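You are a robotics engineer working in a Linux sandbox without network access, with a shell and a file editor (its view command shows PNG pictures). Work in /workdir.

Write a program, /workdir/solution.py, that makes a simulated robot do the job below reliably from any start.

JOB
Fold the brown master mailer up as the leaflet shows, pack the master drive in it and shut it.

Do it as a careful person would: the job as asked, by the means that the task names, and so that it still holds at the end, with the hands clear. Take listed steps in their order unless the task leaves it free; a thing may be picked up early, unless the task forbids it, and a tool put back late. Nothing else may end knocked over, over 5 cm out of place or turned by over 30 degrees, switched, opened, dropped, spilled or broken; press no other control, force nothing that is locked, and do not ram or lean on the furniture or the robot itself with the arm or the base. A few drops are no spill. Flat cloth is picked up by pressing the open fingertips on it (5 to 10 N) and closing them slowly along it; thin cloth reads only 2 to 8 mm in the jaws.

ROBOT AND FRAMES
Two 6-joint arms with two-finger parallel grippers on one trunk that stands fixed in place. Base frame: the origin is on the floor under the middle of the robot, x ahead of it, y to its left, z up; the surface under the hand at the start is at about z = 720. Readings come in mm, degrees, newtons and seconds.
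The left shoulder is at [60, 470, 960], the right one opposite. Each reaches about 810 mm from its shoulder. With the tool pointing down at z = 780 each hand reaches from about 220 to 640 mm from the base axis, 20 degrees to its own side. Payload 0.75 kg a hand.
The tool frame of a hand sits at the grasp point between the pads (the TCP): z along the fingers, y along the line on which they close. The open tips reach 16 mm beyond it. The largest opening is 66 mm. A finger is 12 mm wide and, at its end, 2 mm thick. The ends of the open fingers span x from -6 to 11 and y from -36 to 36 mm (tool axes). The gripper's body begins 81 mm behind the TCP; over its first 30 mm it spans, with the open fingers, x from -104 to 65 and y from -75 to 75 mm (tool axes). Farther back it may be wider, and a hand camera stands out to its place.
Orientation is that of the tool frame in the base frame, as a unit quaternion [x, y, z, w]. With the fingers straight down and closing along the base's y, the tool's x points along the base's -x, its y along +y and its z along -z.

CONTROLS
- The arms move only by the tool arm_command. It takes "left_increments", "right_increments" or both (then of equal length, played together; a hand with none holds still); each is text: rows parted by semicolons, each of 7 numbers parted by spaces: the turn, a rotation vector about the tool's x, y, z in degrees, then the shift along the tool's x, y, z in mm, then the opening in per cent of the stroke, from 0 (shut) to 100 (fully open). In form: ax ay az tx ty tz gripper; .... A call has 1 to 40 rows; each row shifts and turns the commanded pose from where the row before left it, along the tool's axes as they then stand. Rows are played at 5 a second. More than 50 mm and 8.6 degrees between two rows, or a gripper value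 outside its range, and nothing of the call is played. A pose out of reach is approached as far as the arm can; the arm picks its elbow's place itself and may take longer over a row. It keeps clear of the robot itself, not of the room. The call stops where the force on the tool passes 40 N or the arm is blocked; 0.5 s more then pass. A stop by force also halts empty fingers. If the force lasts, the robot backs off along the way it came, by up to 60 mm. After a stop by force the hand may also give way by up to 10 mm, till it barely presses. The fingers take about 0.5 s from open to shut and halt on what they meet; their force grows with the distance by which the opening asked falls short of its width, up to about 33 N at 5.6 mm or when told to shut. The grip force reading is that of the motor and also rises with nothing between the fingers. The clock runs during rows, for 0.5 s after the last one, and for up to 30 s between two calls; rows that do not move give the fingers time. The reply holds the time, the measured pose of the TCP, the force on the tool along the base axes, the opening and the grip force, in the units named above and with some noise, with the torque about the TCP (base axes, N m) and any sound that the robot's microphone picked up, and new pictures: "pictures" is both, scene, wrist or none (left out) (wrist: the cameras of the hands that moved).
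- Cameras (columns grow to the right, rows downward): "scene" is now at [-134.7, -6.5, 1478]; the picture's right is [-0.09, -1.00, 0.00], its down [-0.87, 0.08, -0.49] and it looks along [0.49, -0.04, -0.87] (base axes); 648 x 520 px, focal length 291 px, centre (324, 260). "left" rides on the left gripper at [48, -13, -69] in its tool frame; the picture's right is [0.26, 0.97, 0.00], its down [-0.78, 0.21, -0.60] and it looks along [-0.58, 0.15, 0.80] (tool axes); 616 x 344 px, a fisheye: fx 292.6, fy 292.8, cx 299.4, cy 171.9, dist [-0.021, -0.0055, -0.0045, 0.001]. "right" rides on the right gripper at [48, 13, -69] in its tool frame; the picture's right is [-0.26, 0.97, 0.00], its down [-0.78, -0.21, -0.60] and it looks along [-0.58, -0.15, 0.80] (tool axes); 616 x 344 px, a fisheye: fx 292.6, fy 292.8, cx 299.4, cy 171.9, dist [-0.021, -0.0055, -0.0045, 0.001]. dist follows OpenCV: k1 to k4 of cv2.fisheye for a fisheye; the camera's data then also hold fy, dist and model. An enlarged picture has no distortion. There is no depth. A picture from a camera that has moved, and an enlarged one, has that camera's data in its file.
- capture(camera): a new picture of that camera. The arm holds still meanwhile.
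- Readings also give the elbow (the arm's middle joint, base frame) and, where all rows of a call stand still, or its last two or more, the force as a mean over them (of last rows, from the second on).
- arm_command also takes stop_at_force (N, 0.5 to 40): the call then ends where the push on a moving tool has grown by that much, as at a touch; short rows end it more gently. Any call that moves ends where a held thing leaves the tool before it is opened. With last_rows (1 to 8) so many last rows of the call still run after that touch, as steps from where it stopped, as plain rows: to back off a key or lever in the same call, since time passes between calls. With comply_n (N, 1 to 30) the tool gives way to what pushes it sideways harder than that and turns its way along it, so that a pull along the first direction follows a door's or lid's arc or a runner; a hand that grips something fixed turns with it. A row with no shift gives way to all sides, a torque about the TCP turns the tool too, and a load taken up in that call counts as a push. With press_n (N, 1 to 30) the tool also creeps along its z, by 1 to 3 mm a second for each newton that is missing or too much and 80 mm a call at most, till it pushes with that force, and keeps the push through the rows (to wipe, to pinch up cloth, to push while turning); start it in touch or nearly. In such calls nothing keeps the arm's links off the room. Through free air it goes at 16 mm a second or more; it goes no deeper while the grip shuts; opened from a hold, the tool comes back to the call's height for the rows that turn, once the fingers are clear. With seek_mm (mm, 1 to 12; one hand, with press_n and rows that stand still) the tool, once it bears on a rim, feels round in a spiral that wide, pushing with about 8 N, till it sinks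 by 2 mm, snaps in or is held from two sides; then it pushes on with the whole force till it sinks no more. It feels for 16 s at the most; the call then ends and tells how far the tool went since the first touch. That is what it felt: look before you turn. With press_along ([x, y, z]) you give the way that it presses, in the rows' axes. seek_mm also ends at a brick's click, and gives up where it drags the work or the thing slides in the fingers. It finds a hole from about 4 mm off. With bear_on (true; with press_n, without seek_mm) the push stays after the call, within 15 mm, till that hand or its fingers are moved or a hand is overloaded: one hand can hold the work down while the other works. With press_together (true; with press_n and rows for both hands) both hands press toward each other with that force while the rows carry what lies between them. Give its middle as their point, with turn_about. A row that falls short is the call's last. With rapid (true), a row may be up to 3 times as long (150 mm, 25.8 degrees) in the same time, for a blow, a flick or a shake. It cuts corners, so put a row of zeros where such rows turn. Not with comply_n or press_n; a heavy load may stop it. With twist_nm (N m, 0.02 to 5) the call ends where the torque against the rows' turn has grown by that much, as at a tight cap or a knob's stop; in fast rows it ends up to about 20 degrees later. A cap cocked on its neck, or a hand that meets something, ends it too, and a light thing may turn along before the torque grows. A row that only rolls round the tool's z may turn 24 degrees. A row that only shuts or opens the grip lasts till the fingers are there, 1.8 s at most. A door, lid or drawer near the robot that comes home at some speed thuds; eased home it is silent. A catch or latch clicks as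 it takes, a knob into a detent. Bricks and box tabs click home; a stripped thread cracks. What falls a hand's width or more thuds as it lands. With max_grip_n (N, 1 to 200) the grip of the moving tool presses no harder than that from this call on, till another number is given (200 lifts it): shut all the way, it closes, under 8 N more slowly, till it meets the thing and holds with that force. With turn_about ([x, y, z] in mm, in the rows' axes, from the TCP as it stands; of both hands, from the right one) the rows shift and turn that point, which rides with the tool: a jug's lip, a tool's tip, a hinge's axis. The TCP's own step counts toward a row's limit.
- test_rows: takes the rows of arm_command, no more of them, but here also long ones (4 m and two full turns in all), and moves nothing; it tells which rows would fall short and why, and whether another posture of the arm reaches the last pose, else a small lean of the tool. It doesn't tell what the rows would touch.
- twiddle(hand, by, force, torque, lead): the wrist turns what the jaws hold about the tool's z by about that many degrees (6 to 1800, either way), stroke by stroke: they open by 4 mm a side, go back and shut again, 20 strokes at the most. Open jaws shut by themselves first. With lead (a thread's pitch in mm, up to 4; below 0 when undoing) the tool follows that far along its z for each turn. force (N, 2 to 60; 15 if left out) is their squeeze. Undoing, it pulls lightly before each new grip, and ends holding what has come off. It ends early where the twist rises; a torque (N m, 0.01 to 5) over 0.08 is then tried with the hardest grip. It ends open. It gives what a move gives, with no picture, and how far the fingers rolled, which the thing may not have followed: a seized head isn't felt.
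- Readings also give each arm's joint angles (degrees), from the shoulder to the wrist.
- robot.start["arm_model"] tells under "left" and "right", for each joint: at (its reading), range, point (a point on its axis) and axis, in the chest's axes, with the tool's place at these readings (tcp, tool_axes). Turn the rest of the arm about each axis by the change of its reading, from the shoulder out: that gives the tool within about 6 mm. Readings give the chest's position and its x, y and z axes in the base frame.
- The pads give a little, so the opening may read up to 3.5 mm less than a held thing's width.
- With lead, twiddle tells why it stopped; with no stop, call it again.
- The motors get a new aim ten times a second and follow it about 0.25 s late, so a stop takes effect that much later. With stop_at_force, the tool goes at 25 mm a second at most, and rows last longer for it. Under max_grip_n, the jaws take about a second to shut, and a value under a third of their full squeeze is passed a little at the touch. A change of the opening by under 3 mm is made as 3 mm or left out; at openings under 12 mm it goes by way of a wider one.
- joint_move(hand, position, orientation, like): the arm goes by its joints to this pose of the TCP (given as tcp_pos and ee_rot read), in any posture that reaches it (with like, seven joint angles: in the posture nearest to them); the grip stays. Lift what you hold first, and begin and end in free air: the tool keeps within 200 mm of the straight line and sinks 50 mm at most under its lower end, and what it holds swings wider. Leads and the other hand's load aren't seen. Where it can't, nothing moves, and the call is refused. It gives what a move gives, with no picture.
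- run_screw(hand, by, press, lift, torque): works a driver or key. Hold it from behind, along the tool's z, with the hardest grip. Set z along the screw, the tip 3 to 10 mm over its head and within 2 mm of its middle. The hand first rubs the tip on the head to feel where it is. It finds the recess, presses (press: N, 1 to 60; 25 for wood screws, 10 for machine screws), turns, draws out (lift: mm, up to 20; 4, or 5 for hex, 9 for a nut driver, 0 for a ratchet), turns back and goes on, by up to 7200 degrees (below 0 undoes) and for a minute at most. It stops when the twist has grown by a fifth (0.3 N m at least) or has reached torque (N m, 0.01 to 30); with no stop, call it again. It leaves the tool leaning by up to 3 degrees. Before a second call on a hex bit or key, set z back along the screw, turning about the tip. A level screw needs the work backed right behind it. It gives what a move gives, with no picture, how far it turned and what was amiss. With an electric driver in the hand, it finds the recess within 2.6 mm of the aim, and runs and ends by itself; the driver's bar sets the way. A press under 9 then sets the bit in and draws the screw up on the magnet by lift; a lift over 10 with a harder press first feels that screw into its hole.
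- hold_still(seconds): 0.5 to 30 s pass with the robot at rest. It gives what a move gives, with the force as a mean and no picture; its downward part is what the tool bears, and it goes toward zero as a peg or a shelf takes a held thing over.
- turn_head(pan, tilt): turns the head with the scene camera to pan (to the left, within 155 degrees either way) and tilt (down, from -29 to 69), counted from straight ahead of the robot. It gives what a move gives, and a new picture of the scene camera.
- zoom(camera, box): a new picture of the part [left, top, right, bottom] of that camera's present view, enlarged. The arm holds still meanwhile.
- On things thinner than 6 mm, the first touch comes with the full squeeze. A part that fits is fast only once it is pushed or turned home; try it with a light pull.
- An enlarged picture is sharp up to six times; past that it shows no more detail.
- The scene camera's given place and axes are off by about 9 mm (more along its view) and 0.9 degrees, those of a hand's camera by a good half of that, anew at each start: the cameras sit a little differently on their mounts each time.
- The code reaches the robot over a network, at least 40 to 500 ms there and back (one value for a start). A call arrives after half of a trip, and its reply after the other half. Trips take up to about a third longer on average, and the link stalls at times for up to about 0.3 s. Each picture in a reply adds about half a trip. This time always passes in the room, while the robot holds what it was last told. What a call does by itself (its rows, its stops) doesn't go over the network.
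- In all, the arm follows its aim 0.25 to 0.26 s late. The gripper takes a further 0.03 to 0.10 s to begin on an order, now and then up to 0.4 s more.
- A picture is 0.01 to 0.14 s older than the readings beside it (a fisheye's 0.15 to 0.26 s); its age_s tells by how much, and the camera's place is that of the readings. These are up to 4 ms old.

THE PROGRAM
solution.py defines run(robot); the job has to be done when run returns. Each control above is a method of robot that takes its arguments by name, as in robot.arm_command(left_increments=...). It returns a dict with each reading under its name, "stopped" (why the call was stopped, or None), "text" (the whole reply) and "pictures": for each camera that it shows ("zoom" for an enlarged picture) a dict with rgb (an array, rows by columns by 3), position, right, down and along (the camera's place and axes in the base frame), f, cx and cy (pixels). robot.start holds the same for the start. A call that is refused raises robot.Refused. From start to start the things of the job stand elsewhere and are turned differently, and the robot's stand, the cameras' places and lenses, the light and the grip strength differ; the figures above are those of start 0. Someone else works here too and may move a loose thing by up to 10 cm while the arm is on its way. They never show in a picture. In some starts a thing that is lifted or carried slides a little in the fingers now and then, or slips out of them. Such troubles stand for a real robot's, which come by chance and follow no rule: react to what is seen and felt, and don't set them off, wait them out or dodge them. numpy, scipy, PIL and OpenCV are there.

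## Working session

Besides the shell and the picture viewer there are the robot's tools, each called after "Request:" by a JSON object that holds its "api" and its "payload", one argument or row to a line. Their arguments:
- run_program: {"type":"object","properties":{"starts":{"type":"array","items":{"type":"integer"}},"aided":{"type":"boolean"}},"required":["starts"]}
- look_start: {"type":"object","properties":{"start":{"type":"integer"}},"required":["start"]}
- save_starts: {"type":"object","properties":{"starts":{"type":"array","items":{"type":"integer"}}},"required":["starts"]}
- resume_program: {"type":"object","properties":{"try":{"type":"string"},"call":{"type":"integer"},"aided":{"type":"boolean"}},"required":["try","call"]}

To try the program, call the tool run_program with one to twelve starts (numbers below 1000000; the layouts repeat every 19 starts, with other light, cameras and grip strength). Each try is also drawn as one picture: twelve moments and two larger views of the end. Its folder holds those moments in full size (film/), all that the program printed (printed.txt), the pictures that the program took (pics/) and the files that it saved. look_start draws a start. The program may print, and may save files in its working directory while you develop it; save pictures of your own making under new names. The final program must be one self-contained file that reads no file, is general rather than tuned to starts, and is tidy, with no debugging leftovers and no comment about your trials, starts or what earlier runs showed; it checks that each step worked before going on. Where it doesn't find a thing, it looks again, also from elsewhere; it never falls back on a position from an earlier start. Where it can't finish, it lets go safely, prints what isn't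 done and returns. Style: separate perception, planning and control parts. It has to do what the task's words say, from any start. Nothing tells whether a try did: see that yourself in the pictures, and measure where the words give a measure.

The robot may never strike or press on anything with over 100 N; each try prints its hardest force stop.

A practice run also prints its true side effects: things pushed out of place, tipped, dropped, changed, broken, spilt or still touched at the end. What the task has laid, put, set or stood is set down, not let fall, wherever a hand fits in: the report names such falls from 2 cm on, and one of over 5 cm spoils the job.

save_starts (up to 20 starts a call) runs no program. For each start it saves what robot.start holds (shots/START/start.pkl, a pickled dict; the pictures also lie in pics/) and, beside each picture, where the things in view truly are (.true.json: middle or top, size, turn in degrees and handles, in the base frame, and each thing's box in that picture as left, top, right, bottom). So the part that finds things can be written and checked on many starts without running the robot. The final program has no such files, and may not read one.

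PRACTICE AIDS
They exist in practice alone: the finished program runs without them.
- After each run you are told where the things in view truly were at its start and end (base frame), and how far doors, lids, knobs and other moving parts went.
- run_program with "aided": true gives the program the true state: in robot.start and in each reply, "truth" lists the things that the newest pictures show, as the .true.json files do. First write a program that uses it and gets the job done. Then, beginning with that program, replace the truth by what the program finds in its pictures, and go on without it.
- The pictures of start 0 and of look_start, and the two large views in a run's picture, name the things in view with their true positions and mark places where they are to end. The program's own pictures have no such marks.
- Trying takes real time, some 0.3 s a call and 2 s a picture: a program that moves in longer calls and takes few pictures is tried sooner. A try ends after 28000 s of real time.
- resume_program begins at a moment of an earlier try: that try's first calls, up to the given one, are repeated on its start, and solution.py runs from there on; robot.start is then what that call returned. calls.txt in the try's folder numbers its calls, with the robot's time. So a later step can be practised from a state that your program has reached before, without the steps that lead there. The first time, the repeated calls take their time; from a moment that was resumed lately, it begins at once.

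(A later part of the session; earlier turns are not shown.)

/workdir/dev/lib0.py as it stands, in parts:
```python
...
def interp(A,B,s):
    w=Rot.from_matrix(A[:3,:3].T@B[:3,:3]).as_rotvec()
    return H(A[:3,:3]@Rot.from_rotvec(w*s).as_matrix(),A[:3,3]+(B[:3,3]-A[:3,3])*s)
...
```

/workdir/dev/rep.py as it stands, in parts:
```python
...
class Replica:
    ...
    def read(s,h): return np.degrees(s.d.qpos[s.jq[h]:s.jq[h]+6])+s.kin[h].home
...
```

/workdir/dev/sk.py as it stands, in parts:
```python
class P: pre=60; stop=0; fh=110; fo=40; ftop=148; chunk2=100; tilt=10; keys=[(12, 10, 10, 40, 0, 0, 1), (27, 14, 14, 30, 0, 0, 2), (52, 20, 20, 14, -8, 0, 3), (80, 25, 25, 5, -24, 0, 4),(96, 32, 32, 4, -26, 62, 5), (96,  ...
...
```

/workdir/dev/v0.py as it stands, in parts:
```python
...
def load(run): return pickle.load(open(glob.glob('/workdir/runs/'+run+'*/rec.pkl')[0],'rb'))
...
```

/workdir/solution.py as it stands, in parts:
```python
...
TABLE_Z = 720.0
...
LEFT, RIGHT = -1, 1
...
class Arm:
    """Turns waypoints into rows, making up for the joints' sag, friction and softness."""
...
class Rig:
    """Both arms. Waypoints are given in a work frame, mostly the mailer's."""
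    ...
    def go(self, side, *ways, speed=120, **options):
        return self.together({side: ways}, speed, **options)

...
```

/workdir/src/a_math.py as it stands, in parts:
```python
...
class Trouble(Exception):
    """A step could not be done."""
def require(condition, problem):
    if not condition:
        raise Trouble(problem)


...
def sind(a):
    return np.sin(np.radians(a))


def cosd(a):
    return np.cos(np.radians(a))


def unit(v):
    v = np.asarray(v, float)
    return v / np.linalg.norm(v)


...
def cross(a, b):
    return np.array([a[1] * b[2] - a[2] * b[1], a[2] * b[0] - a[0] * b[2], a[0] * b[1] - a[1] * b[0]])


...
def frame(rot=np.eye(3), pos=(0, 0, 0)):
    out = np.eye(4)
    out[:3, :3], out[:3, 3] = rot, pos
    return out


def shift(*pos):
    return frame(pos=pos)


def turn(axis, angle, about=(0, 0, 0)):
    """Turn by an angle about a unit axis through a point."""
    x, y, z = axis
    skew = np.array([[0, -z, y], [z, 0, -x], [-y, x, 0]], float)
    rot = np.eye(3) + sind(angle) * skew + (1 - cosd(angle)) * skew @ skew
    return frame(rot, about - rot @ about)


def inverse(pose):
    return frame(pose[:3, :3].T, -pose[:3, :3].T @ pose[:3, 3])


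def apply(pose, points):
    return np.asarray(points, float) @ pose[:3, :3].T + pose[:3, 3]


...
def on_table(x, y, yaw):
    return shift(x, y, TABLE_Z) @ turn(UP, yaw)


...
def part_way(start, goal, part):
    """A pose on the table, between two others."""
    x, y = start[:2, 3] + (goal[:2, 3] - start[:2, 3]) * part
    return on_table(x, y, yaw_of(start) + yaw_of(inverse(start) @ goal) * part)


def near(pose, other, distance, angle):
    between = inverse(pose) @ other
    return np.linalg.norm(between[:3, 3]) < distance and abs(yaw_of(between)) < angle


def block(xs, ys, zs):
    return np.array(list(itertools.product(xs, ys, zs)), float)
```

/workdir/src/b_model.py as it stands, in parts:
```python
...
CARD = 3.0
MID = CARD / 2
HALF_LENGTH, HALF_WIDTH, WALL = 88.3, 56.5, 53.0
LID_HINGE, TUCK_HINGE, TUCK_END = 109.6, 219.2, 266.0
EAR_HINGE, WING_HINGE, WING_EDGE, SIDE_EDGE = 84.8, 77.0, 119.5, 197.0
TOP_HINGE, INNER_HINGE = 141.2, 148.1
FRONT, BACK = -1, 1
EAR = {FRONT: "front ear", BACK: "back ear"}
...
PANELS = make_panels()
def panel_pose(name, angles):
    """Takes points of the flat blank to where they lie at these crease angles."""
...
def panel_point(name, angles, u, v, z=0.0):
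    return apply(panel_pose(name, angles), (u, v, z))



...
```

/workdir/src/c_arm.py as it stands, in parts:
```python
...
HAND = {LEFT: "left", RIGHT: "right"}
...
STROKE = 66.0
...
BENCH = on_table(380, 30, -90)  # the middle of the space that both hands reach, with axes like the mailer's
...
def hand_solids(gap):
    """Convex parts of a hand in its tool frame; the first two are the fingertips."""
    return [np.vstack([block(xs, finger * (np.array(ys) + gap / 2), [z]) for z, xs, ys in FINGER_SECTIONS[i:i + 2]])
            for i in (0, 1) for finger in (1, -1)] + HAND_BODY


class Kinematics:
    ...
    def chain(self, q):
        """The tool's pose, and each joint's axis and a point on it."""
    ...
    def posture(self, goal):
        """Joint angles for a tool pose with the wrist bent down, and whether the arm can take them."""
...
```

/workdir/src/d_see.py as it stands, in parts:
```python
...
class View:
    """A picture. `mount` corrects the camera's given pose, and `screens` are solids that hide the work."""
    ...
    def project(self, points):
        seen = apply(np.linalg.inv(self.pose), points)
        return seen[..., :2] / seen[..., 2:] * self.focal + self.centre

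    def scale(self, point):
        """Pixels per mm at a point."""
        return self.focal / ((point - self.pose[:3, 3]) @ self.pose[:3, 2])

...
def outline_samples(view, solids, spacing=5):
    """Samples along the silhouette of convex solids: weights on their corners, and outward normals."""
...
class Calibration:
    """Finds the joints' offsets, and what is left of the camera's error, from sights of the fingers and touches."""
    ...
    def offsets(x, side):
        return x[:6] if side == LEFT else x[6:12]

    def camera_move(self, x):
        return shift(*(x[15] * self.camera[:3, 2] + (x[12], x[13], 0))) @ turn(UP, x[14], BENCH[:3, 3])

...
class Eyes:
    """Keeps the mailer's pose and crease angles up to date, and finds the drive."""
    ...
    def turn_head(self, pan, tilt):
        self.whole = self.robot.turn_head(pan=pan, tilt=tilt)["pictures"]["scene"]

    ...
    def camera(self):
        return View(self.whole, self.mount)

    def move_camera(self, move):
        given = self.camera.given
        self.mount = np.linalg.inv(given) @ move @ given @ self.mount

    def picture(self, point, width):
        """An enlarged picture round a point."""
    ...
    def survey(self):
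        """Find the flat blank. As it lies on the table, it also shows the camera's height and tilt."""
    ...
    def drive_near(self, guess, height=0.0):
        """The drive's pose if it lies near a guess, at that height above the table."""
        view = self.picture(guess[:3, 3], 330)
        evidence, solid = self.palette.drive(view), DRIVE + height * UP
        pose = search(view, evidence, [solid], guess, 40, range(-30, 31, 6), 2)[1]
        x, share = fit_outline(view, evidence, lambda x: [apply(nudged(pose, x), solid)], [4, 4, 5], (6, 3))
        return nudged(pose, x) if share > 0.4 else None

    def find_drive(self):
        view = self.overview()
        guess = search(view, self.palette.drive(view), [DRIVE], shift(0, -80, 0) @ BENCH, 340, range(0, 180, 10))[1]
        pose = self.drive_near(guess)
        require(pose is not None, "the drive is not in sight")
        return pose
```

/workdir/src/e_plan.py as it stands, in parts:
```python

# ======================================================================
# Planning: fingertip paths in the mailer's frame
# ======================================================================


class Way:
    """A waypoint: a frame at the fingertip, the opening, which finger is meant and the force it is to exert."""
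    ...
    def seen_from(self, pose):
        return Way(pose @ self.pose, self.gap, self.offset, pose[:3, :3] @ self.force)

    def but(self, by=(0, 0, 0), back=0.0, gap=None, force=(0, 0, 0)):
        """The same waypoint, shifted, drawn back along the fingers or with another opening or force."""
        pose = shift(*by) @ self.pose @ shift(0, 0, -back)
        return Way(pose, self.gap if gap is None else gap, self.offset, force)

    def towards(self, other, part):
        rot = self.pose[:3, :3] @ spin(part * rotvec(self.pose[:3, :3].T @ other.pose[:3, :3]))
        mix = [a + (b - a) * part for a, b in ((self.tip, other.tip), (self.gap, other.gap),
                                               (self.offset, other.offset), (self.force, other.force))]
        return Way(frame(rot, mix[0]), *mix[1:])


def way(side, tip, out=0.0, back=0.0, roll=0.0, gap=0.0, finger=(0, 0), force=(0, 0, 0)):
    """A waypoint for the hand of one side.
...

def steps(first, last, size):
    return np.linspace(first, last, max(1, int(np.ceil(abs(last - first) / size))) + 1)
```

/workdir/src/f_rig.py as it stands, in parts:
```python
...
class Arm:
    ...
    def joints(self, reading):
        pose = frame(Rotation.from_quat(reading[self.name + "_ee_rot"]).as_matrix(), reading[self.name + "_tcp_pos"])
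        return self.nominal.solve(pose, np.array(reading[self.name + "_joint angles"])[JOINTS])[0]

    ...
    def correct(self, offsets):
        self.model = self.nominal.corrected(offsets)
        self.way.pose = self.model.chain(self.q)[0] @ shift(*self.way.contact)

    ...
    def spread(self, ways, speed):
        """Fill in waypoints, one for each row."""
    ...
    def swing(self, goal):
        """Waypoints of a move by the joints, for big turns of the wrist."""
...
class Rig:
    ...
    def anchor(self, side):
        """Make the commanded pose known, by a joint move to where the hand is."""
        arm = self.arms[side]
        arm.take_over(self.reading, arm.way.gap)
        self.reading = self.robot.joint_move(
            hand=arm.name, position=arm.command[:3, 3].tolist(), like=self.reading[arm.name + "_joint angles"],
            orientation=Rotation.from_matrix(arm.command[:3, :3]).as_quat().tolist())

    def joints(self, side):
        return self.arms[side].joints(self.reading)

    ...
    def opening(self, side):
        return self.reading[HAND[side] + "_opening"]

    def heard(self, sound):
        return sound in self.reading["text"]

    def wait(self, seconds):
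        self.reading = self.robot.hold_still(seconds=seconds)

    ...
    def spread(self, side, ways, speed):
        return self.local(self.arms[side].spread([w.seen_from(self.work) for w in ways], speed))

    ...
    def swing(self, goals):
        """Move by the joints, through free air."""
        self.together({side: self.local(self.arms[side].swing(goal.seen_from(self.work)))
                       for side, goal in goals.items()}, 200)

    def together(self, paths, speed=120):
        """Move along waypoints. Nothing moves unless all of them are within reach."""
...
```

```bash
cd /workdir; python3 - <<'E'
p='/workdir/src/e_plan.py'; s=open(p).read()
s=s[:s.index("def steps(")]
s=s.replace('''    def towards(self''','''    def pressing(self, force):
        return self.but(force=-force * UP)

    def towards(self''')
s+='''def blend(keys, at):
    """The row of a table at a value of its first column."""
    keys = np.array(keys, float)
    return [np.interp(at, keys[:, 0], column) for column in keys.T[1:]]


def on_card(side, u, v, out, back=0.0, roll=0.0):
    return way(side, (u, v, CARD + 0.5), out, back, roll)


def out_of_sight(side):
    return way(side, (side * 290, -70, 240), 15, 0, 0, STROKE).seen_from(BENCH)


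def parked(side):
    return way(side, (side * 190, -30, 130), 30)


def showing_fingers(side):
    """Postures that show the camera the fingertips, with each joint at a range of angles."""
    return [way(side, (side * u, v, z), out, back, roll, STROKE).seen_from(BENCH) for u, v, z, out, back, roll in SHOW]


def is_free(model, spot):
    """Whether an arm reaches a waypoint of the base frame, clear of the platform and of what stands far back."""
    x, _, z = apply(spot.tcp, np.vstack(hand_solids(spot.gap))).T
    return model.posture(spot.tcp)[1] and x.max() < 600 and not ((x < 184) & (z < 845)).any()


# ---- Laying the things out


def flat_place(pose):
    """Where the flat blank is worked on."""
    return on_table(310, np.clip(pose[1, 3], 20, 118), -90)


def plan_drag(models, start, goal):
    """For each hand, the path of a fingertip that presses on the flat blank and slides it to its goal."""
    poses = [part_way(start, goal, part) for part in steps(0, 1, 0.1)]
    options = {}
    for side, model in models.items():
        paths = ([on_card(side, 0, 0, out).seen_from(on_table(*apply(pose, (side * u, v, 0))[:2], -90))
                  for pose in poses] for u, v in ((125, 0), (172, 0), (110, 80), (90, 172), (55, 0)) for out in (22, 36))
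        options[side] = [path for path in paths if all(is_free(model, spot) for spot in path[::5])]

    def room(pair):
        return min(min(left.tip[1] - right.tip[1] for left, right in zip(*pair)), 200)

    pair = max(itertools.product(options[LEFT], options[RIGHT]), key=room, default=None)
    require(pair is not None and room(pair) > 130, "the hands cannot both reach the flat mailer")
    return dict(zip((LEFT, RIGHT), pair))


def is_aside(drive, start, goal):
    """Whether the drive is out of the way of the blank, going from start to goal, and of the folding hands."""
    corners = apply(drive, block((-48, 0, 48), (-27, 27), [0]))
    u, v, _ = apply(inverse(goal), corners).T
    if not (((u > 160) & (v > 145)) | (u > 350)).all():
        return False
    for part in steps(0, 1, 0.2):
        spots = apply(inverse(part_way(start, goal, part)), corners)[:, :2]
        if any(cv2.pointPolygonTest(np.float32(panel[3]), tuple(spot), True) > -16
               for panel in PANELS.values() for spot in spots):
            return False
    return True


def place_aside(start, goal):
    places = (goal @ shift(u, 182, 0) for u in range(220, 330, 10))
    place = next((pose for pose in places if is_aside(pose, start, goal)), None)
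    require(place is not None, "there is no free place for the drive")
    return place


def plan_carry(model, drive, goal):
    """Grips across the drive, the same at its place and at its goal (either way round), in the base frame."""
    turned = (np.eye(4), turn(UP, 180))
    for out, back in ((0, 0), (12, 0), (24, 0), (12, 12), (12, -12), (24, 20), (24, -20)):
        grip = way(RIGHT, (0, 0, 6 + 27 * abs(sind(back))), out, back, 90, STROKE)
        ends = [[spot for spot in (grip.seen_from(pose @ half) for half in turned)
                 if is_free(model, spot) and is_free(model, spot.but(by=70 * UP))] for pose in (drive, goal)]
        pairs = list(itertools.product(*ends))
        if pairs:
            return min(pairs, key=lambda pair: sum(abs(model.posture(spot.tcp)[0][5] + 60) for spot in pair))
    raise Trouble("the drive is out of reach")


# ---- The back wall, raised by the left wing of the lid

WING = ("wing", LEFT)


def beside_wing(away, z, force=(0, 0, 0)):
    return way(LEFT, (-WING_EDGE - away, 176, z), 20, gap=STROKE, finger=(-1, 0), force=force)


def prying(floor, top, inset):
    """A fingertip on the table presses against the flat wing's edge and takes it up by friction."""
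    span = WING_EDGE - WING_HINGE
    path = [beside_wing(-inset, floor, force) for force in ((2, 0, -4), (8.4, 0, -3), (14, 0, -1))]
    for angle in steps(2, top, 4):
        radius = span - inset - np.interp(angle, (28, 60), (0, 8))
        inwards, upwards = np.array([cosd(angle), 0, -sind(angle)]), np.array([sind(angle), 0, cosd(angle)])
        force = np.interp(angle, (10, 36, 60), (14, 6, 3)) * inwards + np.interp(angle, (0, 40), (0, 3)) * upwards
        path.append(beside_wing(radius * cosd(angle) - span, floor + radius * sind(angle), force))
    return path


def under_wing(u, z, out=54):
    return way(LEFT, (u, 142, z), out, 10, 180, STROKE, (-1, 0))


def round_to_wing():
    """The hand turns round, so that its bulky side will stay on top, and comes down beside the wing."""
    return [way(LEFT, (-140, 176, 60), 20, gap=STROKE), way(LEFT, (-150, 170, 60), 25, 0, -90, STROKE),
            under_wing(-140, 40, 40), under_wing(-130, 12)]


def wing_pinch(back, lid=None, bend=None, push=0.0):
    """The hand that pinches the wing, at these angles of the back wall, the lid and the wing."""
    lid = min(10, back / 3) if lid is None else lid
    bend = np.interp(back, (0, 50, 90, 140), (38, 30, 0, -38)) if bend is None else bend
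    pose = frame(np.array([[0, 0, 1], [-1, 0, 0], [0, -1, 0]]), (-88, 142, MID)) @ turn((0, 1, 0), 18) @ turn(UP, 180)
    return Way(pose, force=push * UP).seen_from(panel_pose(WING, {"back": back, "lid": lid, WING: bend}))


def tipped_forward(angle, pull=0.0):
    """The pinched blank, tipped over the crease of its front wall."""
    pinch = wing_pinch(86 - angle / 6, -8, 0).but(force=pull * UP)
    return pinch.seen_from(turn((1, 0, 0), angle, np.array([0, -HALF_WIDTH, MID])))


# ---- The front wall, the ears and the side walls


def before_front(z):
    return way(LEFT, (64, -120, z), 5, -14, -80, STROKE, (0, -1))


def front_push(angle, force=0.0):
    pose = panel_pose("front", {"front": angle})
    radius, out, back, gap = blend([(8, 49, 5, -14, 66), (40, 44, 5, -14, 66), (58, 41, 5, -14, 66),
                                    (85, 38, 8, -17, 66), (110, 38, 10, -20, 59), (150, 38, 10, -22, 46)], angle)
    return way(LEFT, apply(pose, (64, -HALF_WIDTH - radius, -1)), out, back, -80, gap, (0, -1),
               (pose[:3, 2] + (0.4 * pose[1, 2], 0, 0)) * force)


def wall_grip(side, wall):
    """The way in to a grip that steadies the box: on its front wall, or on the side wall next to the hand."""
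    if wall == "front":
        grip = way(side, (side * 40, -HALF_WIDTH, 34), 25, 0, -90, 40)
        return [grip.but(by=(side * 50, -10, 78)), grip.but(by=45 * UP), grip]
    grip = way(side, (side * 85, -5, 37), 0, -37, 0, 40)
    return [grip.but(by=(side * 60, 0, 40), back=60), grip.but(back=60), grip]


def ear_push(side, end, angle, z=27, radius=37):
    """The shut fingers behind an ear that is folded in by an angle."""
    radial = np.array([side * cosd(angle), -end * sind(angle)])
    normal = np.array([-side * sind(angle), -end * cosd(angle)])
    clearance = MID + np.hypot(2 * sind(angle), 6 * cosd(angle))
    u, v = (side * EAR_HINGE, end * HALF_WIDTH) + radius * radial - clearance * normal
    back = np.interp(angle, (90, 165), (0, 16)) if end == FRONT else -np.interp(angle, (0, 55, 165), (0, 14, 16))
    return way(side, (u, v, z), 50, back)


def behind_lid(side, back, lid, u=96):
    return way(side, panel_point("lid", {"back": back, "lid": lid}, side * u, 165, -14), 55)


def tilted(grip, side, angle):
    """A grip on the box, after the box has been tilted to lift the flap of one side."""
    return grip.but(by=angle / 3 * UP).seen_from(turn((0, -side, 0), angle, np.array([-side * HALF_LENGTH, 0, 0])))


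def at_flap(side, u, z):
    return way(side, (side * u, -8, z), 40)


def side_sweep(side):
    """One finger takes the side flap up and over, into the box; the other comes to stand outside the wall."""
    keys = [(0, 12, 10, 40, 0, 0, 1), (1, 27, 14, 30, 0, 0, 2), (2, 52, 20, 14, -8, 0, 3), (3, 80, 25, 5, -24, 0, 4),
            (4, 96, 32, 4, -26, 62, 5), (5, 96, 48, 5, -26, 62, 7), (6, 90, 65, 8, -26, 46, 7)]
    path = []
    for stage in steps(0, 6, 0.25):
        outer, roll, out, back, gap, force = blend(keys, stage)
        pose = panel_pose(("inner", side), {("outer", side): outer, ("top", side): roll, ("inner", side): roll})
        if outer + 2 * roll < 95:
            tip = apply(pose, (side * SIDE_EDGE, -8, 0)) - 18 * UP
        else:
            tip = apply(pose, (side * (INNER_HINGE + 31), -8, -1))
        path.append(way(side, tip, out, back, 0, gap, (-side, 0), pose[:3, 2] * min(force, 7 if side == RIGHT else 4)))
    return path


def side_pinch(side, gap, z, out):
    return way(side, (side * (HALF_LENGTH + MID + 1), -8, z), out, -26, 0, gap, (side, 0))


# ---- The lid


def at_wing(side, lid, u, gap, fold=0.0):
    """Fingers astride the upright lid, at u beyond the crease of a wing, turned about that crease by `fold`."""
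    upright = panel_pose("lid", {"back": 90, "lid": lid}) @ inverse(panel_pose("lid", {"back": 90}))
    spot = way(side, (side * (WING_HINGE + u), HALF_WIDTH, 123), 28, 0, 90, gap)
    return spot.seen_from(upright @ turn((0, 0, -side), fold, np.array([side * WING_HINGE, HALF_WIDTH, 0])))


def tuck_pinch(lid, tuck, gap=0.0):
    pose = panel_pose("tuck", {"back": 90, "lid": lid, "tuck": tuck}) @ inverse(panel_pose("tuck", {"back": 90}))
    return way(RIGHT, (30, HALF_WIDTH, WALL + MID + TUCK_HINGE - LID_HINGE + 20), 25, 0, 90, gap).seen_from(pose)


def lid_span(lid, tuck, on_tuck=33, on_lid=45, out=22, most_back=90, force=(0, 0, 0)):
    """The front finger on the tuck flap, the rear one on the lid, at these distances from their crease."""
    angles = {"back": 90, "lid": lid, "tuck": tuck}
    front = panel_point("tuck", angles, 0, TUCK_HINGE + on_tuck)
    span = panel_point("lid", angles, 0, TUCK_HINGE - on_lid) - front
    back = min(most_back, -np.degrees(np.arctan2(span[2], span[1])))
    gap = min(np.interp(lid, (-35, 0, 20), (0, 30, STROKE)), np.linalg.norm(span) - 1)
    return way(RIGHT, front, out, back, 90, gap, (0, -1)).but(back=6 * sind(out), force=force)


def lowering_lid(lid, tuck):
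    """The lid is brought forward by its tuck flap, which folds further on the way."""
    keys = [(-43, tuck, 22, 0, 47, -2), (-15, max(76, tuck), 24, 5, 44, 8), (10, max(84, tuck), 30, 22, 38, 24),
            (30, 88, 34, 35, 32, 24), (50, 90, 34, 45, 24, 24)]
    return [lid_span(angle, *blend(keys, angle), force=-UP) for angle in steps(lid, 50, 6)]


def behind_box(v, z, u=0.0):
    return way(LEFT, (u, HALF_WIDTH + v, z), 43, 24, 90)


def on_lid(lid, back, press=0.0):
    tip = panel_point("lid", {"back": 90, "lid": lid}, 0, TUCK_HINGE - 45, -2)
    return way(RIGHT, tip, 22, back, 90, STROKE, (0, 1)).pressing(press)
'''
s=s.replace('''# ======================================================================


class Way:''','''# ======================================================================

SHOW = []


class Way:''')
open(p,'w').write(s)
E
cat > src/g_job.py <<'E'


# ======================================================================
# Control: the job
# ======================================================================


class Job:
    """Each step starts from what the camera shows and ends with a check, so that it can be tried again."""

    def __init__(self, robot):
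        self.rig = Rig(robot)
        self.eyes = Eyes(robot, self.rig.solids)
        self.calibration = None
        self.flat_place = None
        self.grip = None

    def steps(self):
        return [
            ("finding the mailer and the hands", self.get_bearings),
            ("laying the blank out", self.lay_out),
            ("raising the back wall", self.back_wall),
            ("raising the front wall", self.front_wall),
            ("folding the left ears in", lambda: self.ears(LEFT)),
            ("folding the right ears in", lambda: self.ears(RIGHT)),
            ("rolling the right side wall in", lambda: self.side_wall(RIGHT)),
            ("rolling the left side wall in", lambda: self.side_wall(LEFT)),
            ("folding the left wing", lambda: self.wing(LEFT)),
            ("folding the right wing", lambda: self.wing(RIGHT)),
            ("folding the tuck flap", self.tuck),
            ("packing the drive", self.pack),
            ("shutting the lid", self.shut),
        ]

    # ---- Shared moves

    def look(self, expected=None):
        self.eyes.look(expected)
        self.rig.work = self.eyes.pose

    def look_again(self):
        """Just before a touch: the mailer has to be where it was."""
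        before = self.eyes.pose
        self.look()
        require(near(before, self.eyes.pose, 15, 8), "the mailer has moved")

    def angle(self, name):
        return self.eyes.angles[name]

    @property
    def lid(self):
        """The lid's angle from upright."""
        return self.angle("back") + self.angle("lid") - 90

    @property
    def models(self):
        return {side: arm.model for side, arm in self.rig.arms.items()}

    def withdraw(self, *sides):
        self.rig.work = np.eye(4)
        self.rig.swing({side: out_of_sight(side) for side in sides or HAND})
        if self.eyes.pose is not None:
            self.rig.work = self.eyes.pose

    def free_hands(self):
        """From anywhere: stop pressing, let go, draw back along the fingers and move away."""
        rig = self.rig
        self.grip = None
        for side in HAND:
            here = rig.way(side).but()
            loose = here.but(gap=min(STROKE, max(here.gap, rig.opening(side) + 24))) if rig.opening(side) > 1 else here
            for path in ([here, loose, loose, loose.but(back=50)], [loose.but(by=(side * 60, 0, 60), back=50)]):
                try:
                    rig.go(side, *path, speed=60)
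                except Trouble as trouble:
                    print(f"drawing back: {trouble}")
        self.withdraw()

    def hold(self, spot, side, force):
        self.rig.go(side, spot.but(by=18 * UP))
        self.rig.go(side, spot, spot.pressing(force), speed=30)

    def unhold(self, side):
        here = self.rig.way(side)
        self.rig.go(side, here.but(), here.but(by=5 * UP), here.but(by=20 * UP))

    def steady(self, side, wall="front"):
        """Have the box held by a wall."""
        rig = self.rig
        if self.grip == (side, wall):
            return
        self.let_go()
        far, close, grip = wall_grip(side, wall)
        rig.swing({side: far, -side: parked(-side)})
        self.look_again()
        rig.go(side, close, grip, grip.but(gap=0), grip.but(gap=0), grip.but(gap=0).pressing(5), speed=80)
        self.grip = side, wall
        require(rig.opening(side) > 1, "the fingers missed the wall")
        self.look()

    def let_go(self):
        if self.grip:
            side = self.grip[0]
            here = self.rig.way(side).but()
            far, close, grip = wall_grip(*self.grip)
            self.grip = None
            self.rig.go(side, here, here.but(gap=36), here.but(gap=36),
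                        *[here.but(by=spot.tip - grip.tip, gap=36) for spot in (close, far)])

    def slide(self, goal, *sides):
        """Slide the mailer to a place on the table, with the hands as they are on it."""
        held = {side: [self.rig.way(side).but()] for side in sides}
        self.rig.work = goal
        self.rig.together(held, speed=45)

    # ---- Finding and laying out

    def get_bearings(self):
        rig, eyes = self.rig, self.eyes
        for side in HAND:
            rig.anchor(side)
        self.withdraw()
        eyes.turn_head(4, 47)
        eyes.survey()
        self.calibration = Calibration({side: arm.nominal for side, arm in rig.arms.items()}, eyes.camera.pose)
        self.mount = eyes.mount
        rig.work = np.eye(4)
        for spots in zip(*map(showing_fingers, HAND)):
            rig.swing(dict(zip(HAND, spots)))
            view = eyes.picture((spots[0].tip + spots[1].tip) / 2 + 15 * UP, 430)
            self.calibration.sights += [(side, rig.joints(side), view) for side in HAND]
        self.withdraw()
        self.calibration.fit(26)
        self.calibrate()

    def calibrate(self):
        fit = self.calibration
        require(fit.fit(7) >= 5, "the fingertips are not clearly seen")
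        for side, arm in self.rig.arms.items():
            arm.correct(fit.offsets(fit.x, side))
        self.eyes.mount = self.mount
        self.eyes.move_camera(fit.camera_move(fit.x))
        self.look()

    def lay_out(self):
        """Put the drive aside if it is in the way, and slide the blank to where both hands can fold it."""
        rig, eyes = self.rig, self.eyes
        self.look()
        goal = self.flat_place = flat_place(eyes.pose)
        if not is_aside(eyes.find_drive(), eyes.pose, goal):
            self.carry_drive(place_aside(eyes.pose, goal), 10)
            self.withdraw(RIGHT)
            require(is_aside(eyes.find_drive(), eyes.pose, goal), "the drive is still in the way")
        for _ in range(3):
            self.drag(goal)
            if near(goal, eyes.pose, 8, 3):
                break
        require(near(goal, eyes.pose, 16, 6), "the blank does not follow the fingers")
        self.feel_card({side: on_card(side, side * 75, 172, 30) for side in HAND})
        rig.together({side: [rig.way(side).but(), rig.way(side).but(by=60 * UP)] for side in HAND})
        self.calibrate()

    def feel_card(self, spots):
        """Press on the flat blank, which also tells how high the fingertips truly are."""
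        rig = self.rig
        rig.swing({side: spot.but(by=70 * UP) for side, spot in spots.items()})
        work = rig.work
        self.look_again()
        rig.work = work
        rig.together({side: [spot.but(by=15 * UP)] for side, spot in spots.items()})
        rig.together({side: [spot, spot.pressing(8), spot.pressing(8)] for side, spot in spots.items()}, speed=30)
        self.calibration.touches += [(side, rig.joints(side), TABLE_Z + CARD - 1) for side in spots]

    def drag(self, goal):
        rig = self.rig
        paths = plan_drag(self.models, self.eyes.pose, goal)
        rig.work = np.eye(4)
        self.feel_card({side: path[0] for side, path in paths.items()})
        rig.together({side: [spot.pressing(6) for spot in path] for side, path in paths.items()}, speed=70)
        rig.together({side: [path[-1].pressing(force) for force in (4, 3, 2, 1, 0)] + [path[-1].but(by=5 * UP)]
                      for side, path in paths.items()}, speed=20)
        rig.together({side: [path[-1].but(by=70 * UP)] for side, path in paths.items()})
        self.eyes.pose = goal
        self.look()

    def carry_drive(self, goal, lift):
        rig, eyes = self.rig, self.eyes
        rig.work = np.eye(4)
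        drive = eyes.find_drive()
        pick, place = plan_carry(self.models[RIGHT], drive, goal)
        rig.swing({RIGHT: pick.but(by=110 * UP)})
        rig.go(RIGHT, pick.but(by=45 * UP))
        seen = eyes.drive_near(drive)
        require(seen is not None and near(drive, seen, 4, 5), "the drive has moved")
        rig.go(RIGHT, pick, pick.but(gap=0), pick.but(gap=0), speed=60)
        require(46 < rig.opening(RIGHT) < 57, "the fingers missed the drive")
        pick, place = pick.but(gap=0), place.but(gap=0)
        rig.go(RIGHT, pick.but(by=(lift + 3) * UP), place.but(by=(lift + 3) * UP))
        rig.go(RIGHT, place, place.pressing(4), speed=20)
        rig.go(RIGHT, place.but(gap=62), place.but(gap=62), place.but(by=25 * UP, gap=62),
               place.but(by=70 * UP, gap=62), speed=80)
        rig.work = eyes.pose

    # ---- Folding the tray

    def back_wall(self):
        rig = self.rig
        self.look()
        if self.angle("back") < 20:
            if not near(self.flat_place, self.eyes.pose, 20, 8):
                self.lay_out()
            self.pry_wing()
            rig.go(LEFT, beside_wing(10, 25), *round_to_wing())
            self.unhold(RIGHT)
            self.hold(on_card(RIGHT, 62, -30, 42, -10, 90), RIGHT, 16)
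            self.look()
            rig.go(LEFT, under_wing(-122, 3), under_wing(-96, 3), speed=40)
            pinch = wing_pinch(4, 3)
            rig.go(LEFT, *[rig.way(LEFT).towards(pinch, part) for part in steps(0.125, 1, 0.125)], pinch, pinch)
        else:
            pinch = wing_pinch(self.angle("back"), self.angle("lid"))
            rig.swing({LEFT: pinch.but(back=60, gap=STROKE), RIGHT: on_card(RIGHT, 62, -30, 42, -10, 90).but(by=90 * UP)})
            self.look_again()
            self.hold(on_card(RIGHT, 62, -30, 42, -10, 90), RIGHT, 16)
            rig.go(LEFT, pinch.but(gap=STROKE), pinch, pinch, speed=60)
        require(rig.opening(LEFT) > 1, "the fingers missed the wing")
        rig.go(LEFT, *[wing_pinch(angle, push=2) for angle in steps(self.angle("back") + 8, 85, 7)],
               *[wing_pinch(angle, 0) for angle in steps(80, 50, 10)], speed=70)
        self.eyes.angles.update({"back": 47, "lid": 5, WING: 30})
        self.unhold(RIGHT)
        self.look()
        self.eyes.pose = shift(74, 0, 0) @ self.flat_place
        self.slide(self.eyes.pose, LEFT, RIGHT)
        self.look()
        self.crease_back()
        self.crease_front()

    def pry_wing(self):
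        rig = self.rig
        holder = on_card(RIGHT, 58, 170, 40, -15, 90)
        rig.swing({LEFT: beside_wing(8, 100), RIGHT: holder.but(by=100 * UP)})
        self.look_again()
        self.hold(holder, RIGHT, 19)
        for _ in range(3):
            self.look()
            holder = rig.way(RIGHT)
            if self.angle(WING) < 18:
                rig.go(LEFT, beside_wing(7, 40), beside_wing(7, 15))
                rig.go(LEFT, beside_wing(7, 0), beside_wing(7, -1).pressing(5), speed=25)
                floor = rig.tip(LEFT)[2]
                first = prying(floor, 32, 0.5)
                for path in (first + [first[-1].but(), beside_wing(3, 16), beside_wing(5, floor + 2)],
                             prying(floor, 54, 2)):
                    path = rig.spread(LEFT, path, 18)
                    rig.together({LEFT: path, RIGHT: [holder.but(force=holder.force - spot.force * (0.6, 0.6, 0))
                                                      for spot in path]})
                rig.go(LEFT, rig.way(LEFT).but(), beside_wing(14, 30))
                self.look({WING: 32})
            if self.angle(WING) >= 18:
                return
        raise Trouble("the wing does not lift")

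    def crease_back(self):
        """Fold the back wall well past upright, so that it springs back to upright, and straighten the lid on it."""
        rig = self.rig
        self.hold(on_card(RIGHT, 76, -97, 42, -16), RIGHT, 24)
        rig.go(LEFT, *[wing_pinch(angle, 8, push=3.5) for angle in steps(60, 155, 7)], speed=70)
        rig.wait(8)
        rig.go(LEFT, *[wing_pinch(angle, 0) for angle in steps(155, 92, 10)],
               *[wing_pinch(92, -angle, 0, angle / 9) for angle in steps(0, 42, 7)], wing_pinch(86, -8, 0), speed=70)
        self.eyes.angles.update({"back": 82, "lid": 0, WING: 2, ("back ear", LEFT): -12, ("back ear", RIGHT): -12})
        self.unhold(RIGHT)
        require(rig.opening(LEFT) > 1, "the wing slipped out of the fingers")
        self.look()

    def crease_front(self):
        """Tip the blank over the pinned front wall, which then stands off the table for a finger to get under."""
        rig = self.rig
        self.hold(on_card(RIGHT, 70, -72, 40, -16), RIGHT, 20)
        rig.go(LEFT, *[tipped_forward(angle, 3) for angle in steps(0, 60, 6)], speed=60)
        rig.wait(2)
        rig.go(LEFT, *[tipped_forward(angle) for angle in steps(60, 22, 8)], speed=80)
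        rig.go(LEFT, tipped_forward(22).but(gap=40), tipped_forward(22).but(gap=40, back=50))
        here = rig.way(RIGHT)
        rig.go(RIGHT, here.but(), here.but(by=14 * UP), speed=12)
        rig.go(RIGHT, here.but(by=(10, 0, 50)), way(RIGHT, (135, -60, 70), 40, -10))
        self.look({"front": 20})
        require(self.angle("back") > 65, "the back wall does not stay up")
        require(self.angle("front") > 10, "the front wall does not lift")

    def front_wall(self):
        rig = self.rig
        holder = on_card(RIGHT, 110, 9, 40)
        rig.swing({LEFT: way(LEFT, (-100, -50, 130), 10, -10, -80, STROKE), RIGHT: holder.but(by=(25, -30, 66))})
        self.look_again()
        self.hold(holder, RIGHT, 20)
        self.look()
        rig.go(LEFT, before_front(110).but(by=(0, 10, 0)), before_front(75), before_front(5), speed=160)
        rig.go(LEFT, *[front_push(angle, np.interp(angle, (8, 30, 120, 150), (0, 4, 6, 10)))
                       for angle in steps(8, 148, 8)], speed=40)
        rig.wait(8)
        rig.go(LEFT, *[front_push(angle, max(0, (angle - 90) / 9)) for angle in steps(145, 75, 10)],
               front_push(75).but(by=(0, -5, 60)), speed=60)
        self.unhold(RIGHT)
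        rig.go(LEFT, rig.way(LEFT).but(by=(-170, 0, 30)), speed=200)
        self.look({"front": 87, ("front ear", LEFT): -11, ("front ear", RIGHT): -11})
        require(self.angle("front") > 70, "the front wall does not stay up")

    def ears(self, side):
        rig = self.rig
        self.steady(-side)
        for end in (FRONT, BACK):
            name = EAR[end], side
            if self.angle(name) > 60:
                continue
            rig.go(side, ear_push(side, end, -42, 75, 45), ear_push(side, end, -42, radius=42), speed=150)
            last = ear_push(side, end, 168).but(force=(0, 3 * end, 0))
            rig.go(side, *[ear_push(side, end, angle) for angle in steps(-25, 160, 10)], last, last, last, speed=70)
            rig.go(side, *[ear_push(side, end, angle) for angle in steps(160, 70, 15)],
                   ear_push(side, end, 70, 70, 45), way(side, (side * 160, 0, 85), 50))
            if end == BACK:
                self.eyes.angles["back"] = min(self.angle("back"), 74)
            self.look({name: 83})
            require(self.angle(name) > 60, f"the {EAR[end]} does not stay in")

    def side_wall(self, side):
        rig = self.rig
        self.steady(-side)
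        if self.angle("back") < 80:
            lid = self.angle("lid")
            rig.go(side, behind_lid(side, 85, lid, 160), behind_lid(side, 60, lid, 150), behind_lid(side, 60, lid),
                   speed=150)
            rig.go(side, behind_lid(side, 80, lid), behind_lid(side, 95, lid), speed=50)
            rig.go(side, behind_lid(side, 80, lid), behind_lid(side, 80, lid, 170), speed=150)
            self.look({"back": 88})
        held = rig.way(-side)
        rig.go(side, at_flap(side, SIDE_EDGE + 12, 70), at_flap(side, SIDE_EDGE + 12, 9))
        rig.go(-side, tilted(held, side, 0), tilted(held, side, 10), speed=30)
        rig.go(side, at_flap(side, SIDE_EDGE - 18, 9), speed=60)
        rig.together({-side: rig.spread(-side, [tilted(held, side, 0), held], 12),
                      side: rig.spread(side, [at_flap(side, SIDE_EDGE - 20, 16)], 8)})
        rig.go(side, *side_sweep(side), speed=45)
        if side == RIGHT:
            self.eyes.pose = on_table(376, 40, -90)
            self.slide(self.eyes.pose, LEFT, RIGHT)
            rig.go(-side, rig.way(-side).pressing(5))
        rig.go(side, *[side_pinch(side, gap, z, 6) for gap, z in ((40, 30), (28, 31), (16, 32), (0, 32), (0, 32))],
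               speed=20)
        clicked = rig.heard("click")
        for up, down in ((12, -14), (10, -18)):
            rig.go(side, *[side_pinch(side, 0, 31, up)] * 2, *[side_pinch(side, 0, 30, down)] * 2, speed=25)
            clicked = clicked or rig.heard("click")
            if clicked:
                break
        loose = rig.way(side).but(gap=30)
        rig.go(side, loose, loose, loose.but(back=60), loose.but(by=(side * 80, 0, 20), back=60))
        self.look({(name, side): 90 for name in ("outer", "top", "inner")})
        require(clicked, "the tabs have not clicked into their slots")

    # ---- The lid and the drive

    def wing(self, side):
        """Fold a wing by hand, then squeeze it flat against the lid so that it stays at a right angle."""
        rig = self.rig
        self.steady(-side, "front" if side == LEFT else "side")
        if side == RIGHT:
            self.eyes.pose = on_table(362, 30, -90)
            self.slide(self.eyes.pose, LEFT)
            rig.go(LEFT, rig.way(LEFT).pressing(5))
            self.look()

        def at(u, gap, fold=0.0, back=0.0):
            return at_wing(side, self.lid, u, gap, fold).but(back=back)

        rig.swing({side: at(50, STROKE, back=60)})
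        if self.angle(("wing", side)) < 35:
            rig.go(side, at(22, STROKE, back=40), at(22, STROKE), at(22, 0), at(22, 0), speed=90)
            require(rig.opening(side) > 1, "the fingers missed the wing")
            rig.go(side, *[at(22, 0, angle) for angle in steps(0, 105, 8)], *[at(22, 0, 105)] * 6, speed=90)
            rig.go(side, *[at(22, 0, angle) for angle in steps(105, 60, 10)], at(22, 30, 60), at(22, 30, 60, 50),
                   at(40, STROKE, back=50))
        rig.go(side, at(45, STROKE))
        rig.go(side, at(10, STROKE), at(-14, STROKE), at(-22, 46), at(-24, 24), at(-24, 0), at(-24, 0), speed=40)
        rig.wait(2)
        rig.go(side, at(-24, STROKE), at(-24, STROKE), at(10, STROKE), at(45, STROKE, back=20), speed=60)
        self.look({("wing", side): 100})
        require(self.angle(("wing", side)) > 80, "the wing does not stay folded")

    def tuck(self):
        rig = self.rig
        self.steady(LEFT, "side")
        lid, tuck = self.lid, self.angle("tuck")
        astride, pinch = tuck_pinch(lid, tuck, STROKE), tuck_pinch(lid, tuck)
        rig.swing({RIGHT: astride.but(by=(60, 0, 0), back=60)})
        rig.go(RIGHT, astride.but(back=50), astride, pinch, pinch, speed=80)
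        require(rig.opening(RIGHT) > 1, "the fingers missed the tuck flap")
        rig.go(RIGHT, *[tuck_pinch(*blend([(0, lid, tuck), (1, -80, 120)], part)) for part in steps(0, 1, 0.08)],
               speed=70)
        rig.wait(4)
        loose = tuck_pinch(-45, 68, 40)
        rig.go(RIGHT, *[tuck_pinch(*blend([(0, -80, 120), (1, -45, 68)], part)) for part in steps(0, 1, 0.2)],
               loose, loose.but(back=60), speed=70)
        rig.go(RIGHT, loose.but(by=(110, -30, 20), back=60))
        self.look({"lid": -43, "tuck": 67})
        require(self.angle("tuck") > 48, "the tuck flap does not stay folded")

    def pack(self):
        rig, eyes = self.rig, self.eyes
        self.let_go()
        self.withdraw()
        self.look()
        goal = eyes.pose @ shift(0, 2, CARD)
        self.carry_drive(goal, WALL + 14)
        self.withdraw(RIGHT)

    def shut(self):
        rig = self.rig
        self.look()
        path = lowering_lid(self.lid, self.angle("tuck"))
        slope = self.lid + self.angle("tuck")
        ready = path[0].but(by=18 * np.array([0, -cosd(slope), 0]) * 0 + 18 * np.array([0, cosd(slope), sind(slope)]))
        rig.swing({RIGHT: ready.but(by=(130, -40, 10))})
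        rig.go(RIGHT, ready.but(by=(70, 0, 10)), ready)
        rig.go(RIGHT, *path, speed=50)
        rig.swing({LEFT: behind_box(15, 90, -170)})
        self.look({"lid": 45, "tuck": 93})
        rig.go(LEFT, behind_box(26, 70, -100), behind_box(26, 30), behind_box(24, 10))
        rig.go(LEFT, behind_box(12, 8), behind_box(12, 3), behind_box(12, 3).pressing(14), speed=25)
        rig.go(RIGHT, *[lid_span(lid, tuck, force=(0, 4, -3)) for lid, tuck in [(52, 116)] * 5 + [(62, 116), (71, 114)]],
               speed=20)
        rig.go(RIGHT, on_lid(73, -4, 5), on_lid(80, 8, 7), on_lid(89, 10, 9), speed=20)
        rig.wait(4)
        rig.go(RIGHT, on_lid(90, 10).but(by=5 * UP), speed=20)
        here = rig.way(LEFT)
        rig.together({RIGHT: [on_lid(90, 10).but(by=70 * UP), on_lid(90, 0).but(by=(170, 0, 90))],
                      LEFT: [here.but(by=by) for by in ((0, 0, 0), (0, 15, 10), (0, 20, 80), (-170, 0, 110))]})
        rig.wait(5)
        self.look({"lid": 90, "tuck": 90})
        require(self.lid > 80, "the lid does not stay shut")


def attempt(job, name, step, refusal):
    for _ in range(3):
        try:
            step()
            return True
        except (Trouble, refusal) as trouble:
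            print(f"{name}: {trouble}")
            job.free_hands()
    return False


def run(robot):
    job = Job(robot)
    steps = job.steps()
    for done, (name, step) in enumerate(steps):
        if not attempt(job, name, step, robot.Refused):
            print("Not done: " + ", ".join(name for name, _ in steps[done:]))
            return
    print("The mailer is folded, packed and shut.")
E
cat > /tmp/show.py <<'E'
import pickle
for f in ('a_math','b_model','c_arm','d_see','e_plan','f_rig'): exec(open('/workdir/src/%s.py'%f).read())
np.set_printoptions(precision=1,suppress=True,linewidth=200)
st=pickle.load(open('/workdir/shots/12/start.pkl','rb')); arms={s:Arm(s,st).nominal for s in HAND}
V=View(st['pictures']['scene'],np.eye(4)); z=unit(np.array([380,30,780])-V.pose[:3,3]); x=unit(np.cross(z,UP)); V.pose=frame(np.column_stack([x,np.cross(z,x),z]),V.pose[:3,3]); V.focal=1300
rng=np.random.default_rng(0)
def jac(K,q,p):
    T,ax,pt=K.chain(q); P=apply(T,p); return np.cross(ax,P-pt).T*np.pi/180,P
def info(side,w):
    K=arms[side]; q,f=K.posture(w.tcp); pts=apply(w.tcp,np.vstack(hand_solids(66)))
    if not f or q[4]<18 or pts[:,2].min()<760 or pts[:,0].max()>545 or pts[:,0].min()<215 or pts[pts[:,1]<-195,2].min(initial=900)<835 or (side*(30-pts[:,1])).min()<20: return None
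    S=hand_solids(66); W,N=outline_samples(V,[apply(w.tcp,s) for s in S],2); P=W@np.vstack(S); H=np.zeros((6,6)); n=0
    for k in (0,1):
        tip=(W[:,8*k:8*k+8].sum(1)>.5)&(P[:,2]>-14); F=N[tip].T@N[tip]
        if (P[tip,2]>10).sum()<9 or np.linalg.eigvalsh(F)[0]<6: continue
        J,p=jac(K,q,P[tip].mean(0)); A=np.array([(V.project(p+J[:,j]*.01)-V.project(p))/.01/V.scale(p) for j in range(6)]).T
        H+=A.T@(3*F/tip.sum())@A; n+=1
    return (H,q,n) if n==2 else None
C=[]
while len(C)<260:
    k=(rng.choice([110,120,130]),rng.choice([-60,-30,0,30,60,90]),rng.choice([50,60,70,80,120]),rng.choice([10,20,30,40,50]),rng.choice([-20,-10,0,10,20]),rng.choice([0,0,45,90,-45,-90,135,180]))
    r=[info(s,way(s,(s*k[0],k[1],k[2]),*k[3:],66).seen_from(BENCH)) for s in HAND]
    if all(r): C.append((k,r))
job={LEFT:[(beside_wing(0,0),(310,70)),(under_wing(-96,3),(310,70)),(wing_pinch(100),(384,70)),(front_push(10),(384,70)),(front_push(140),(384,70)),(ear_push(LEFT,1,160),(384,70)),(at_flap(LEFT,200,9),(376,40)),(side_pinch(LEFT,20,30,0),(376,40)),(at_wing(LEFT,0,0,66),(376,40)),(behind_box(10,3),(362,30))],
 RIGHT:[(on_card(RIGHT,76,-97,42,-16),(384,70)),(wall_grip(RIGHT,'front')[2],(384,70)),(ear_push(RIGHT,1,160),(384,70)),(at_flap(RIGHT,200,9),(376,70)),(side_pinch(RIGHT,20,30,0),(376,40)),(at_wing(RIGHT,0,0,66),(376,40)),(lid_span(55,116),(362,30)),(way(RIGHT,(0,0,6),12,0,90),(362,30)),(way(RIGHT,(0,0,6),12,0,90),(490,-150))]}
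JJ={s:[jac(arms[s],arms[s].posture(w.seen_from(on_table(*p,-90)).tcp)[0],w.contact)[0] for w,p in job[s]] for s in HAND}
P0=np.diag(1/np.array([1,1,1,1.5,1.5,4.])**2)
def cost(sel):
    t=0
    for i,s in enumerate(HAND):
        Cv=np.linalg.inv(P0+sum(C[j][1][i][0] for j in sel)); t+=np.mean([np.trace(J@Cv@J.T) for J in JJ[s]])
    return np.sqrt(t/2)
sel=list(range(7))
for it in range(3):
    for i in range(len(sel)):
        sel[i]=min((j for j in range(len(C)) if j not in sel[:i]+sel[i+1:]),key=lambda j:cost(sel[:i]+[j]+sel[i+1:]))
print(cost(sel))
import itertools
def path_ok(a,b):
    m=1e9
    for i,s in enumerate(HAND):
        for t in np.linspace(0,1,9):
            pts=apply(arms[s].chain(a[i]+(b[i]-a[i])*t)[0],np.vstack(hand_solids(66)))
            m=min(m,pts[:,2].min()-755,560-pts[:,0].max(),pts[pts[:,2]<850,0].min(initial=999)-200,pts[pts[:,1]<-200,2].min(initial=900)-828,(s*(30-pts[:,1])).min()-12)
    return m
Q={j:[r[1] for r in C[j][1]] for j in sel}; Q[-1]=[arms[s].posture(out_of_sight(s).tcp)[0] for s in HAND]; print(Q[-1])
D={(a,b):max(np.abs(Q[a][i]-Q[b][i]).max() for i in (0,1))+(1000 if path_ok(Q[a],Q[b])<0 else 0) for a in Q for b in Q}
best=min(itertools.permutations(sel),key=lambda p:sum(D[a,b] for a,b in zip((-1,)+p,p+(-1,))))
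for a,b in zip((-1,)+best,best+(-1,)): print(tuple(int(v) for v in C[b][0]) if b>=0 else '',round(D[a,b]),round(path_ok(Q[a],Q[b])),Q[b])
E
python3 /tmp/show.py
```

```text
1.2304949854048721
[array([ 20.4, -13.8, 122.7,  15.3,  66.6,  14.8]), array([ 31.3,  -8.9, 117.8,  14.3,  63.9,  25.8])]
(110, 90, 80, 20, -10, 90) 86 25 [array([ 34.8,  33.2,  93.1,  18.3,  35.8, -70.2]), array([ 40.5,  39.1,  81.9,  13.6,  39.6, -60.3])]
(130, -60, 120, 20, 20, 90) 25 25 [array([ 36.4,  22.7, 104.4,  31. ,  61.2, -67.5]), array([ 42.6,  28.6,  94.1,  31. ,  62.4, -60. ])]
(130, -60, 120, 30, 0, 90) 30 43 [array([ 38.2,  11.8, 123.4,  45.1,  33.6, -87.7]), array([ 45.5,  17.5, 114.2,  40.5,  32.6, -76.2])]
(120, -60, 120, 30, -10, 90) 13 61 [array([ 43.6,   9.7, 127.4,  44.9,  21.1, -88.4]), array([ 50.5,  15.9, 117.5,  33.7,  20.8, -71.1])]
(110, 90, 80, 40, -10, 90) 36 24 [array([  27.1,   33.5,  101.4,   63.7,   34.3, -117.8]), array([  33.8,   37.6,   92.9,   58.9,   32.1, -106.7])]
(120, 90, 120, 50, -10, 90) 16 14 [array([  22.3,   30.1,  104.3,   74.6,   43.3, -129.4]), array([  29.5,   33.6,   97.3,   74. ,   39.1, -122.2])]
(110, -60, 120, 50, -20, 0) 61 22 [array([ 38.3,  13.3, 137.7, 120.1,  31. , -68.4]), array([ 46.9,  18. , 129. , 125.4,  25. , -66. ])]
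 111 24 [array([ 20.4, -13.8, 122.7,  15.3,  66.6,  14.8]), array([ 31.3,  -8.9, 117.8,  14.3,  63.9,  25.8])]
```

```bash
cd /workdir; python3 - <<'E'
s=open('/tmp/show.py').read()
s=s.replace("if n==2 else None","if n>=1 else None").replace("while len(C)<260:","while len(C)<500:")
s=s.replace("sel=list(range(7))","RO=[90,90,90,0,0,-45,-90,-90]; sel=[[j for j in range(len(C)) if C[j][0][5]==r][i] for i,r in enumerate(RO)]")
s=s.replace("if j not in sel[:i]+sel[i+1:])","if j not in sel[:i]+sel[i+1:] and C[j][0][5]==RO[i])").replace("[50,60,70,80,120]","[50,60,70,80,100]").replace("[0,0,45,90,-45,-90,135,180]","[0,90,-45,-90]")
s=s.replace("print(tuple(int(v) for v in C[b][0]) if b>=0 else ''","print(tuple(int(v) for v in C[b][0]) if b>=0 else '',[r[2] for r in C[b][1]]")
open('/tmp/show.py','w').write(s)
E
python3 /tmp/show.py
```

```text
1.2340558362100866
[array([ 20.4, -13.8, 122.7,  15.3,  66.6,  14.8]), array([ 31.3,  -8.9, 117.8,  14.3,  63.9,  25.8])]
(130, -60, 100, 30, 10, -90) [2, 2] 77 27 [array([ 34.5,  18.7, 119. ,  47. ,  42.5,  91.5]), array([ 41.7,  23.7, 110.1,  45.1,  41.6, 101. ])]
(110, 60, 50, 10, 10, -90) [2, 1] 47 8 [array([ 34.8,  44. ,  77.2,  15.7,  62.2, 117.9]), array([ 40. ,  51.1,  63.2,  15.1,  67.7, 124.8])]
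(130, -30, 100, 10, -20, -45) [1, 2] 45 8 [array([ 51.2,  15.6, 119.5, -21.1,  26.4, 114.8]), array([ 56.6,  22.4, 107.9, -21. ,  32.3, 118.9])]
(130, -60, 100, 30, 10, 0) [2, 2] 118 25 [array([ 34.6,  19.1, 117.9,  46.4,  42.9,  -2.7]), array([ 41.7,  24.1, 109. ,  44.5,  42.1,   6.7])]
(130, -60, 100, 40, -10, 0) [2, 2] 44 7 [array([ 36.4,  13.8, 133.7,  90.1,  25.7, -43.4]), array([ 44.8,  18.5, 125.1,  87.7,  21. , -33.3])]
(110, 60, 100, 50, -10, 90) [2, 2] 97 4 [array([  25.3,   29.8,  110.4,   82.8,   40.1, -137.4]), array([  32.7,   33.4,  102.9,   82.6,   35.8, -130.3])]
(110, 90, 80, 40, -10, 90) [2, 2] 24 10 [array([  27.1,   33.5,  101.4,   63.7,   34.3, -117.8]), array([  33.8,   37.6,   92.9,   58.9,   32.1, -106.7])]
(120, 90, 70, 30, -10, 90) [2, 2] 23 24 [array([ 29.8,  33.1,  99.5,  43.1,  31.1, -97.2]), array([ 36.2,  37.7,  90.2,  36.3,  31.5, -84.4])]
 [2, 2] 112 26 [array([ 20.4, -13.8, 122.7,  15.3,  66.6,  14.8]), array([ 31.3,  -8.9, 117.8,  14.3,  63.9,  25.8])]
```

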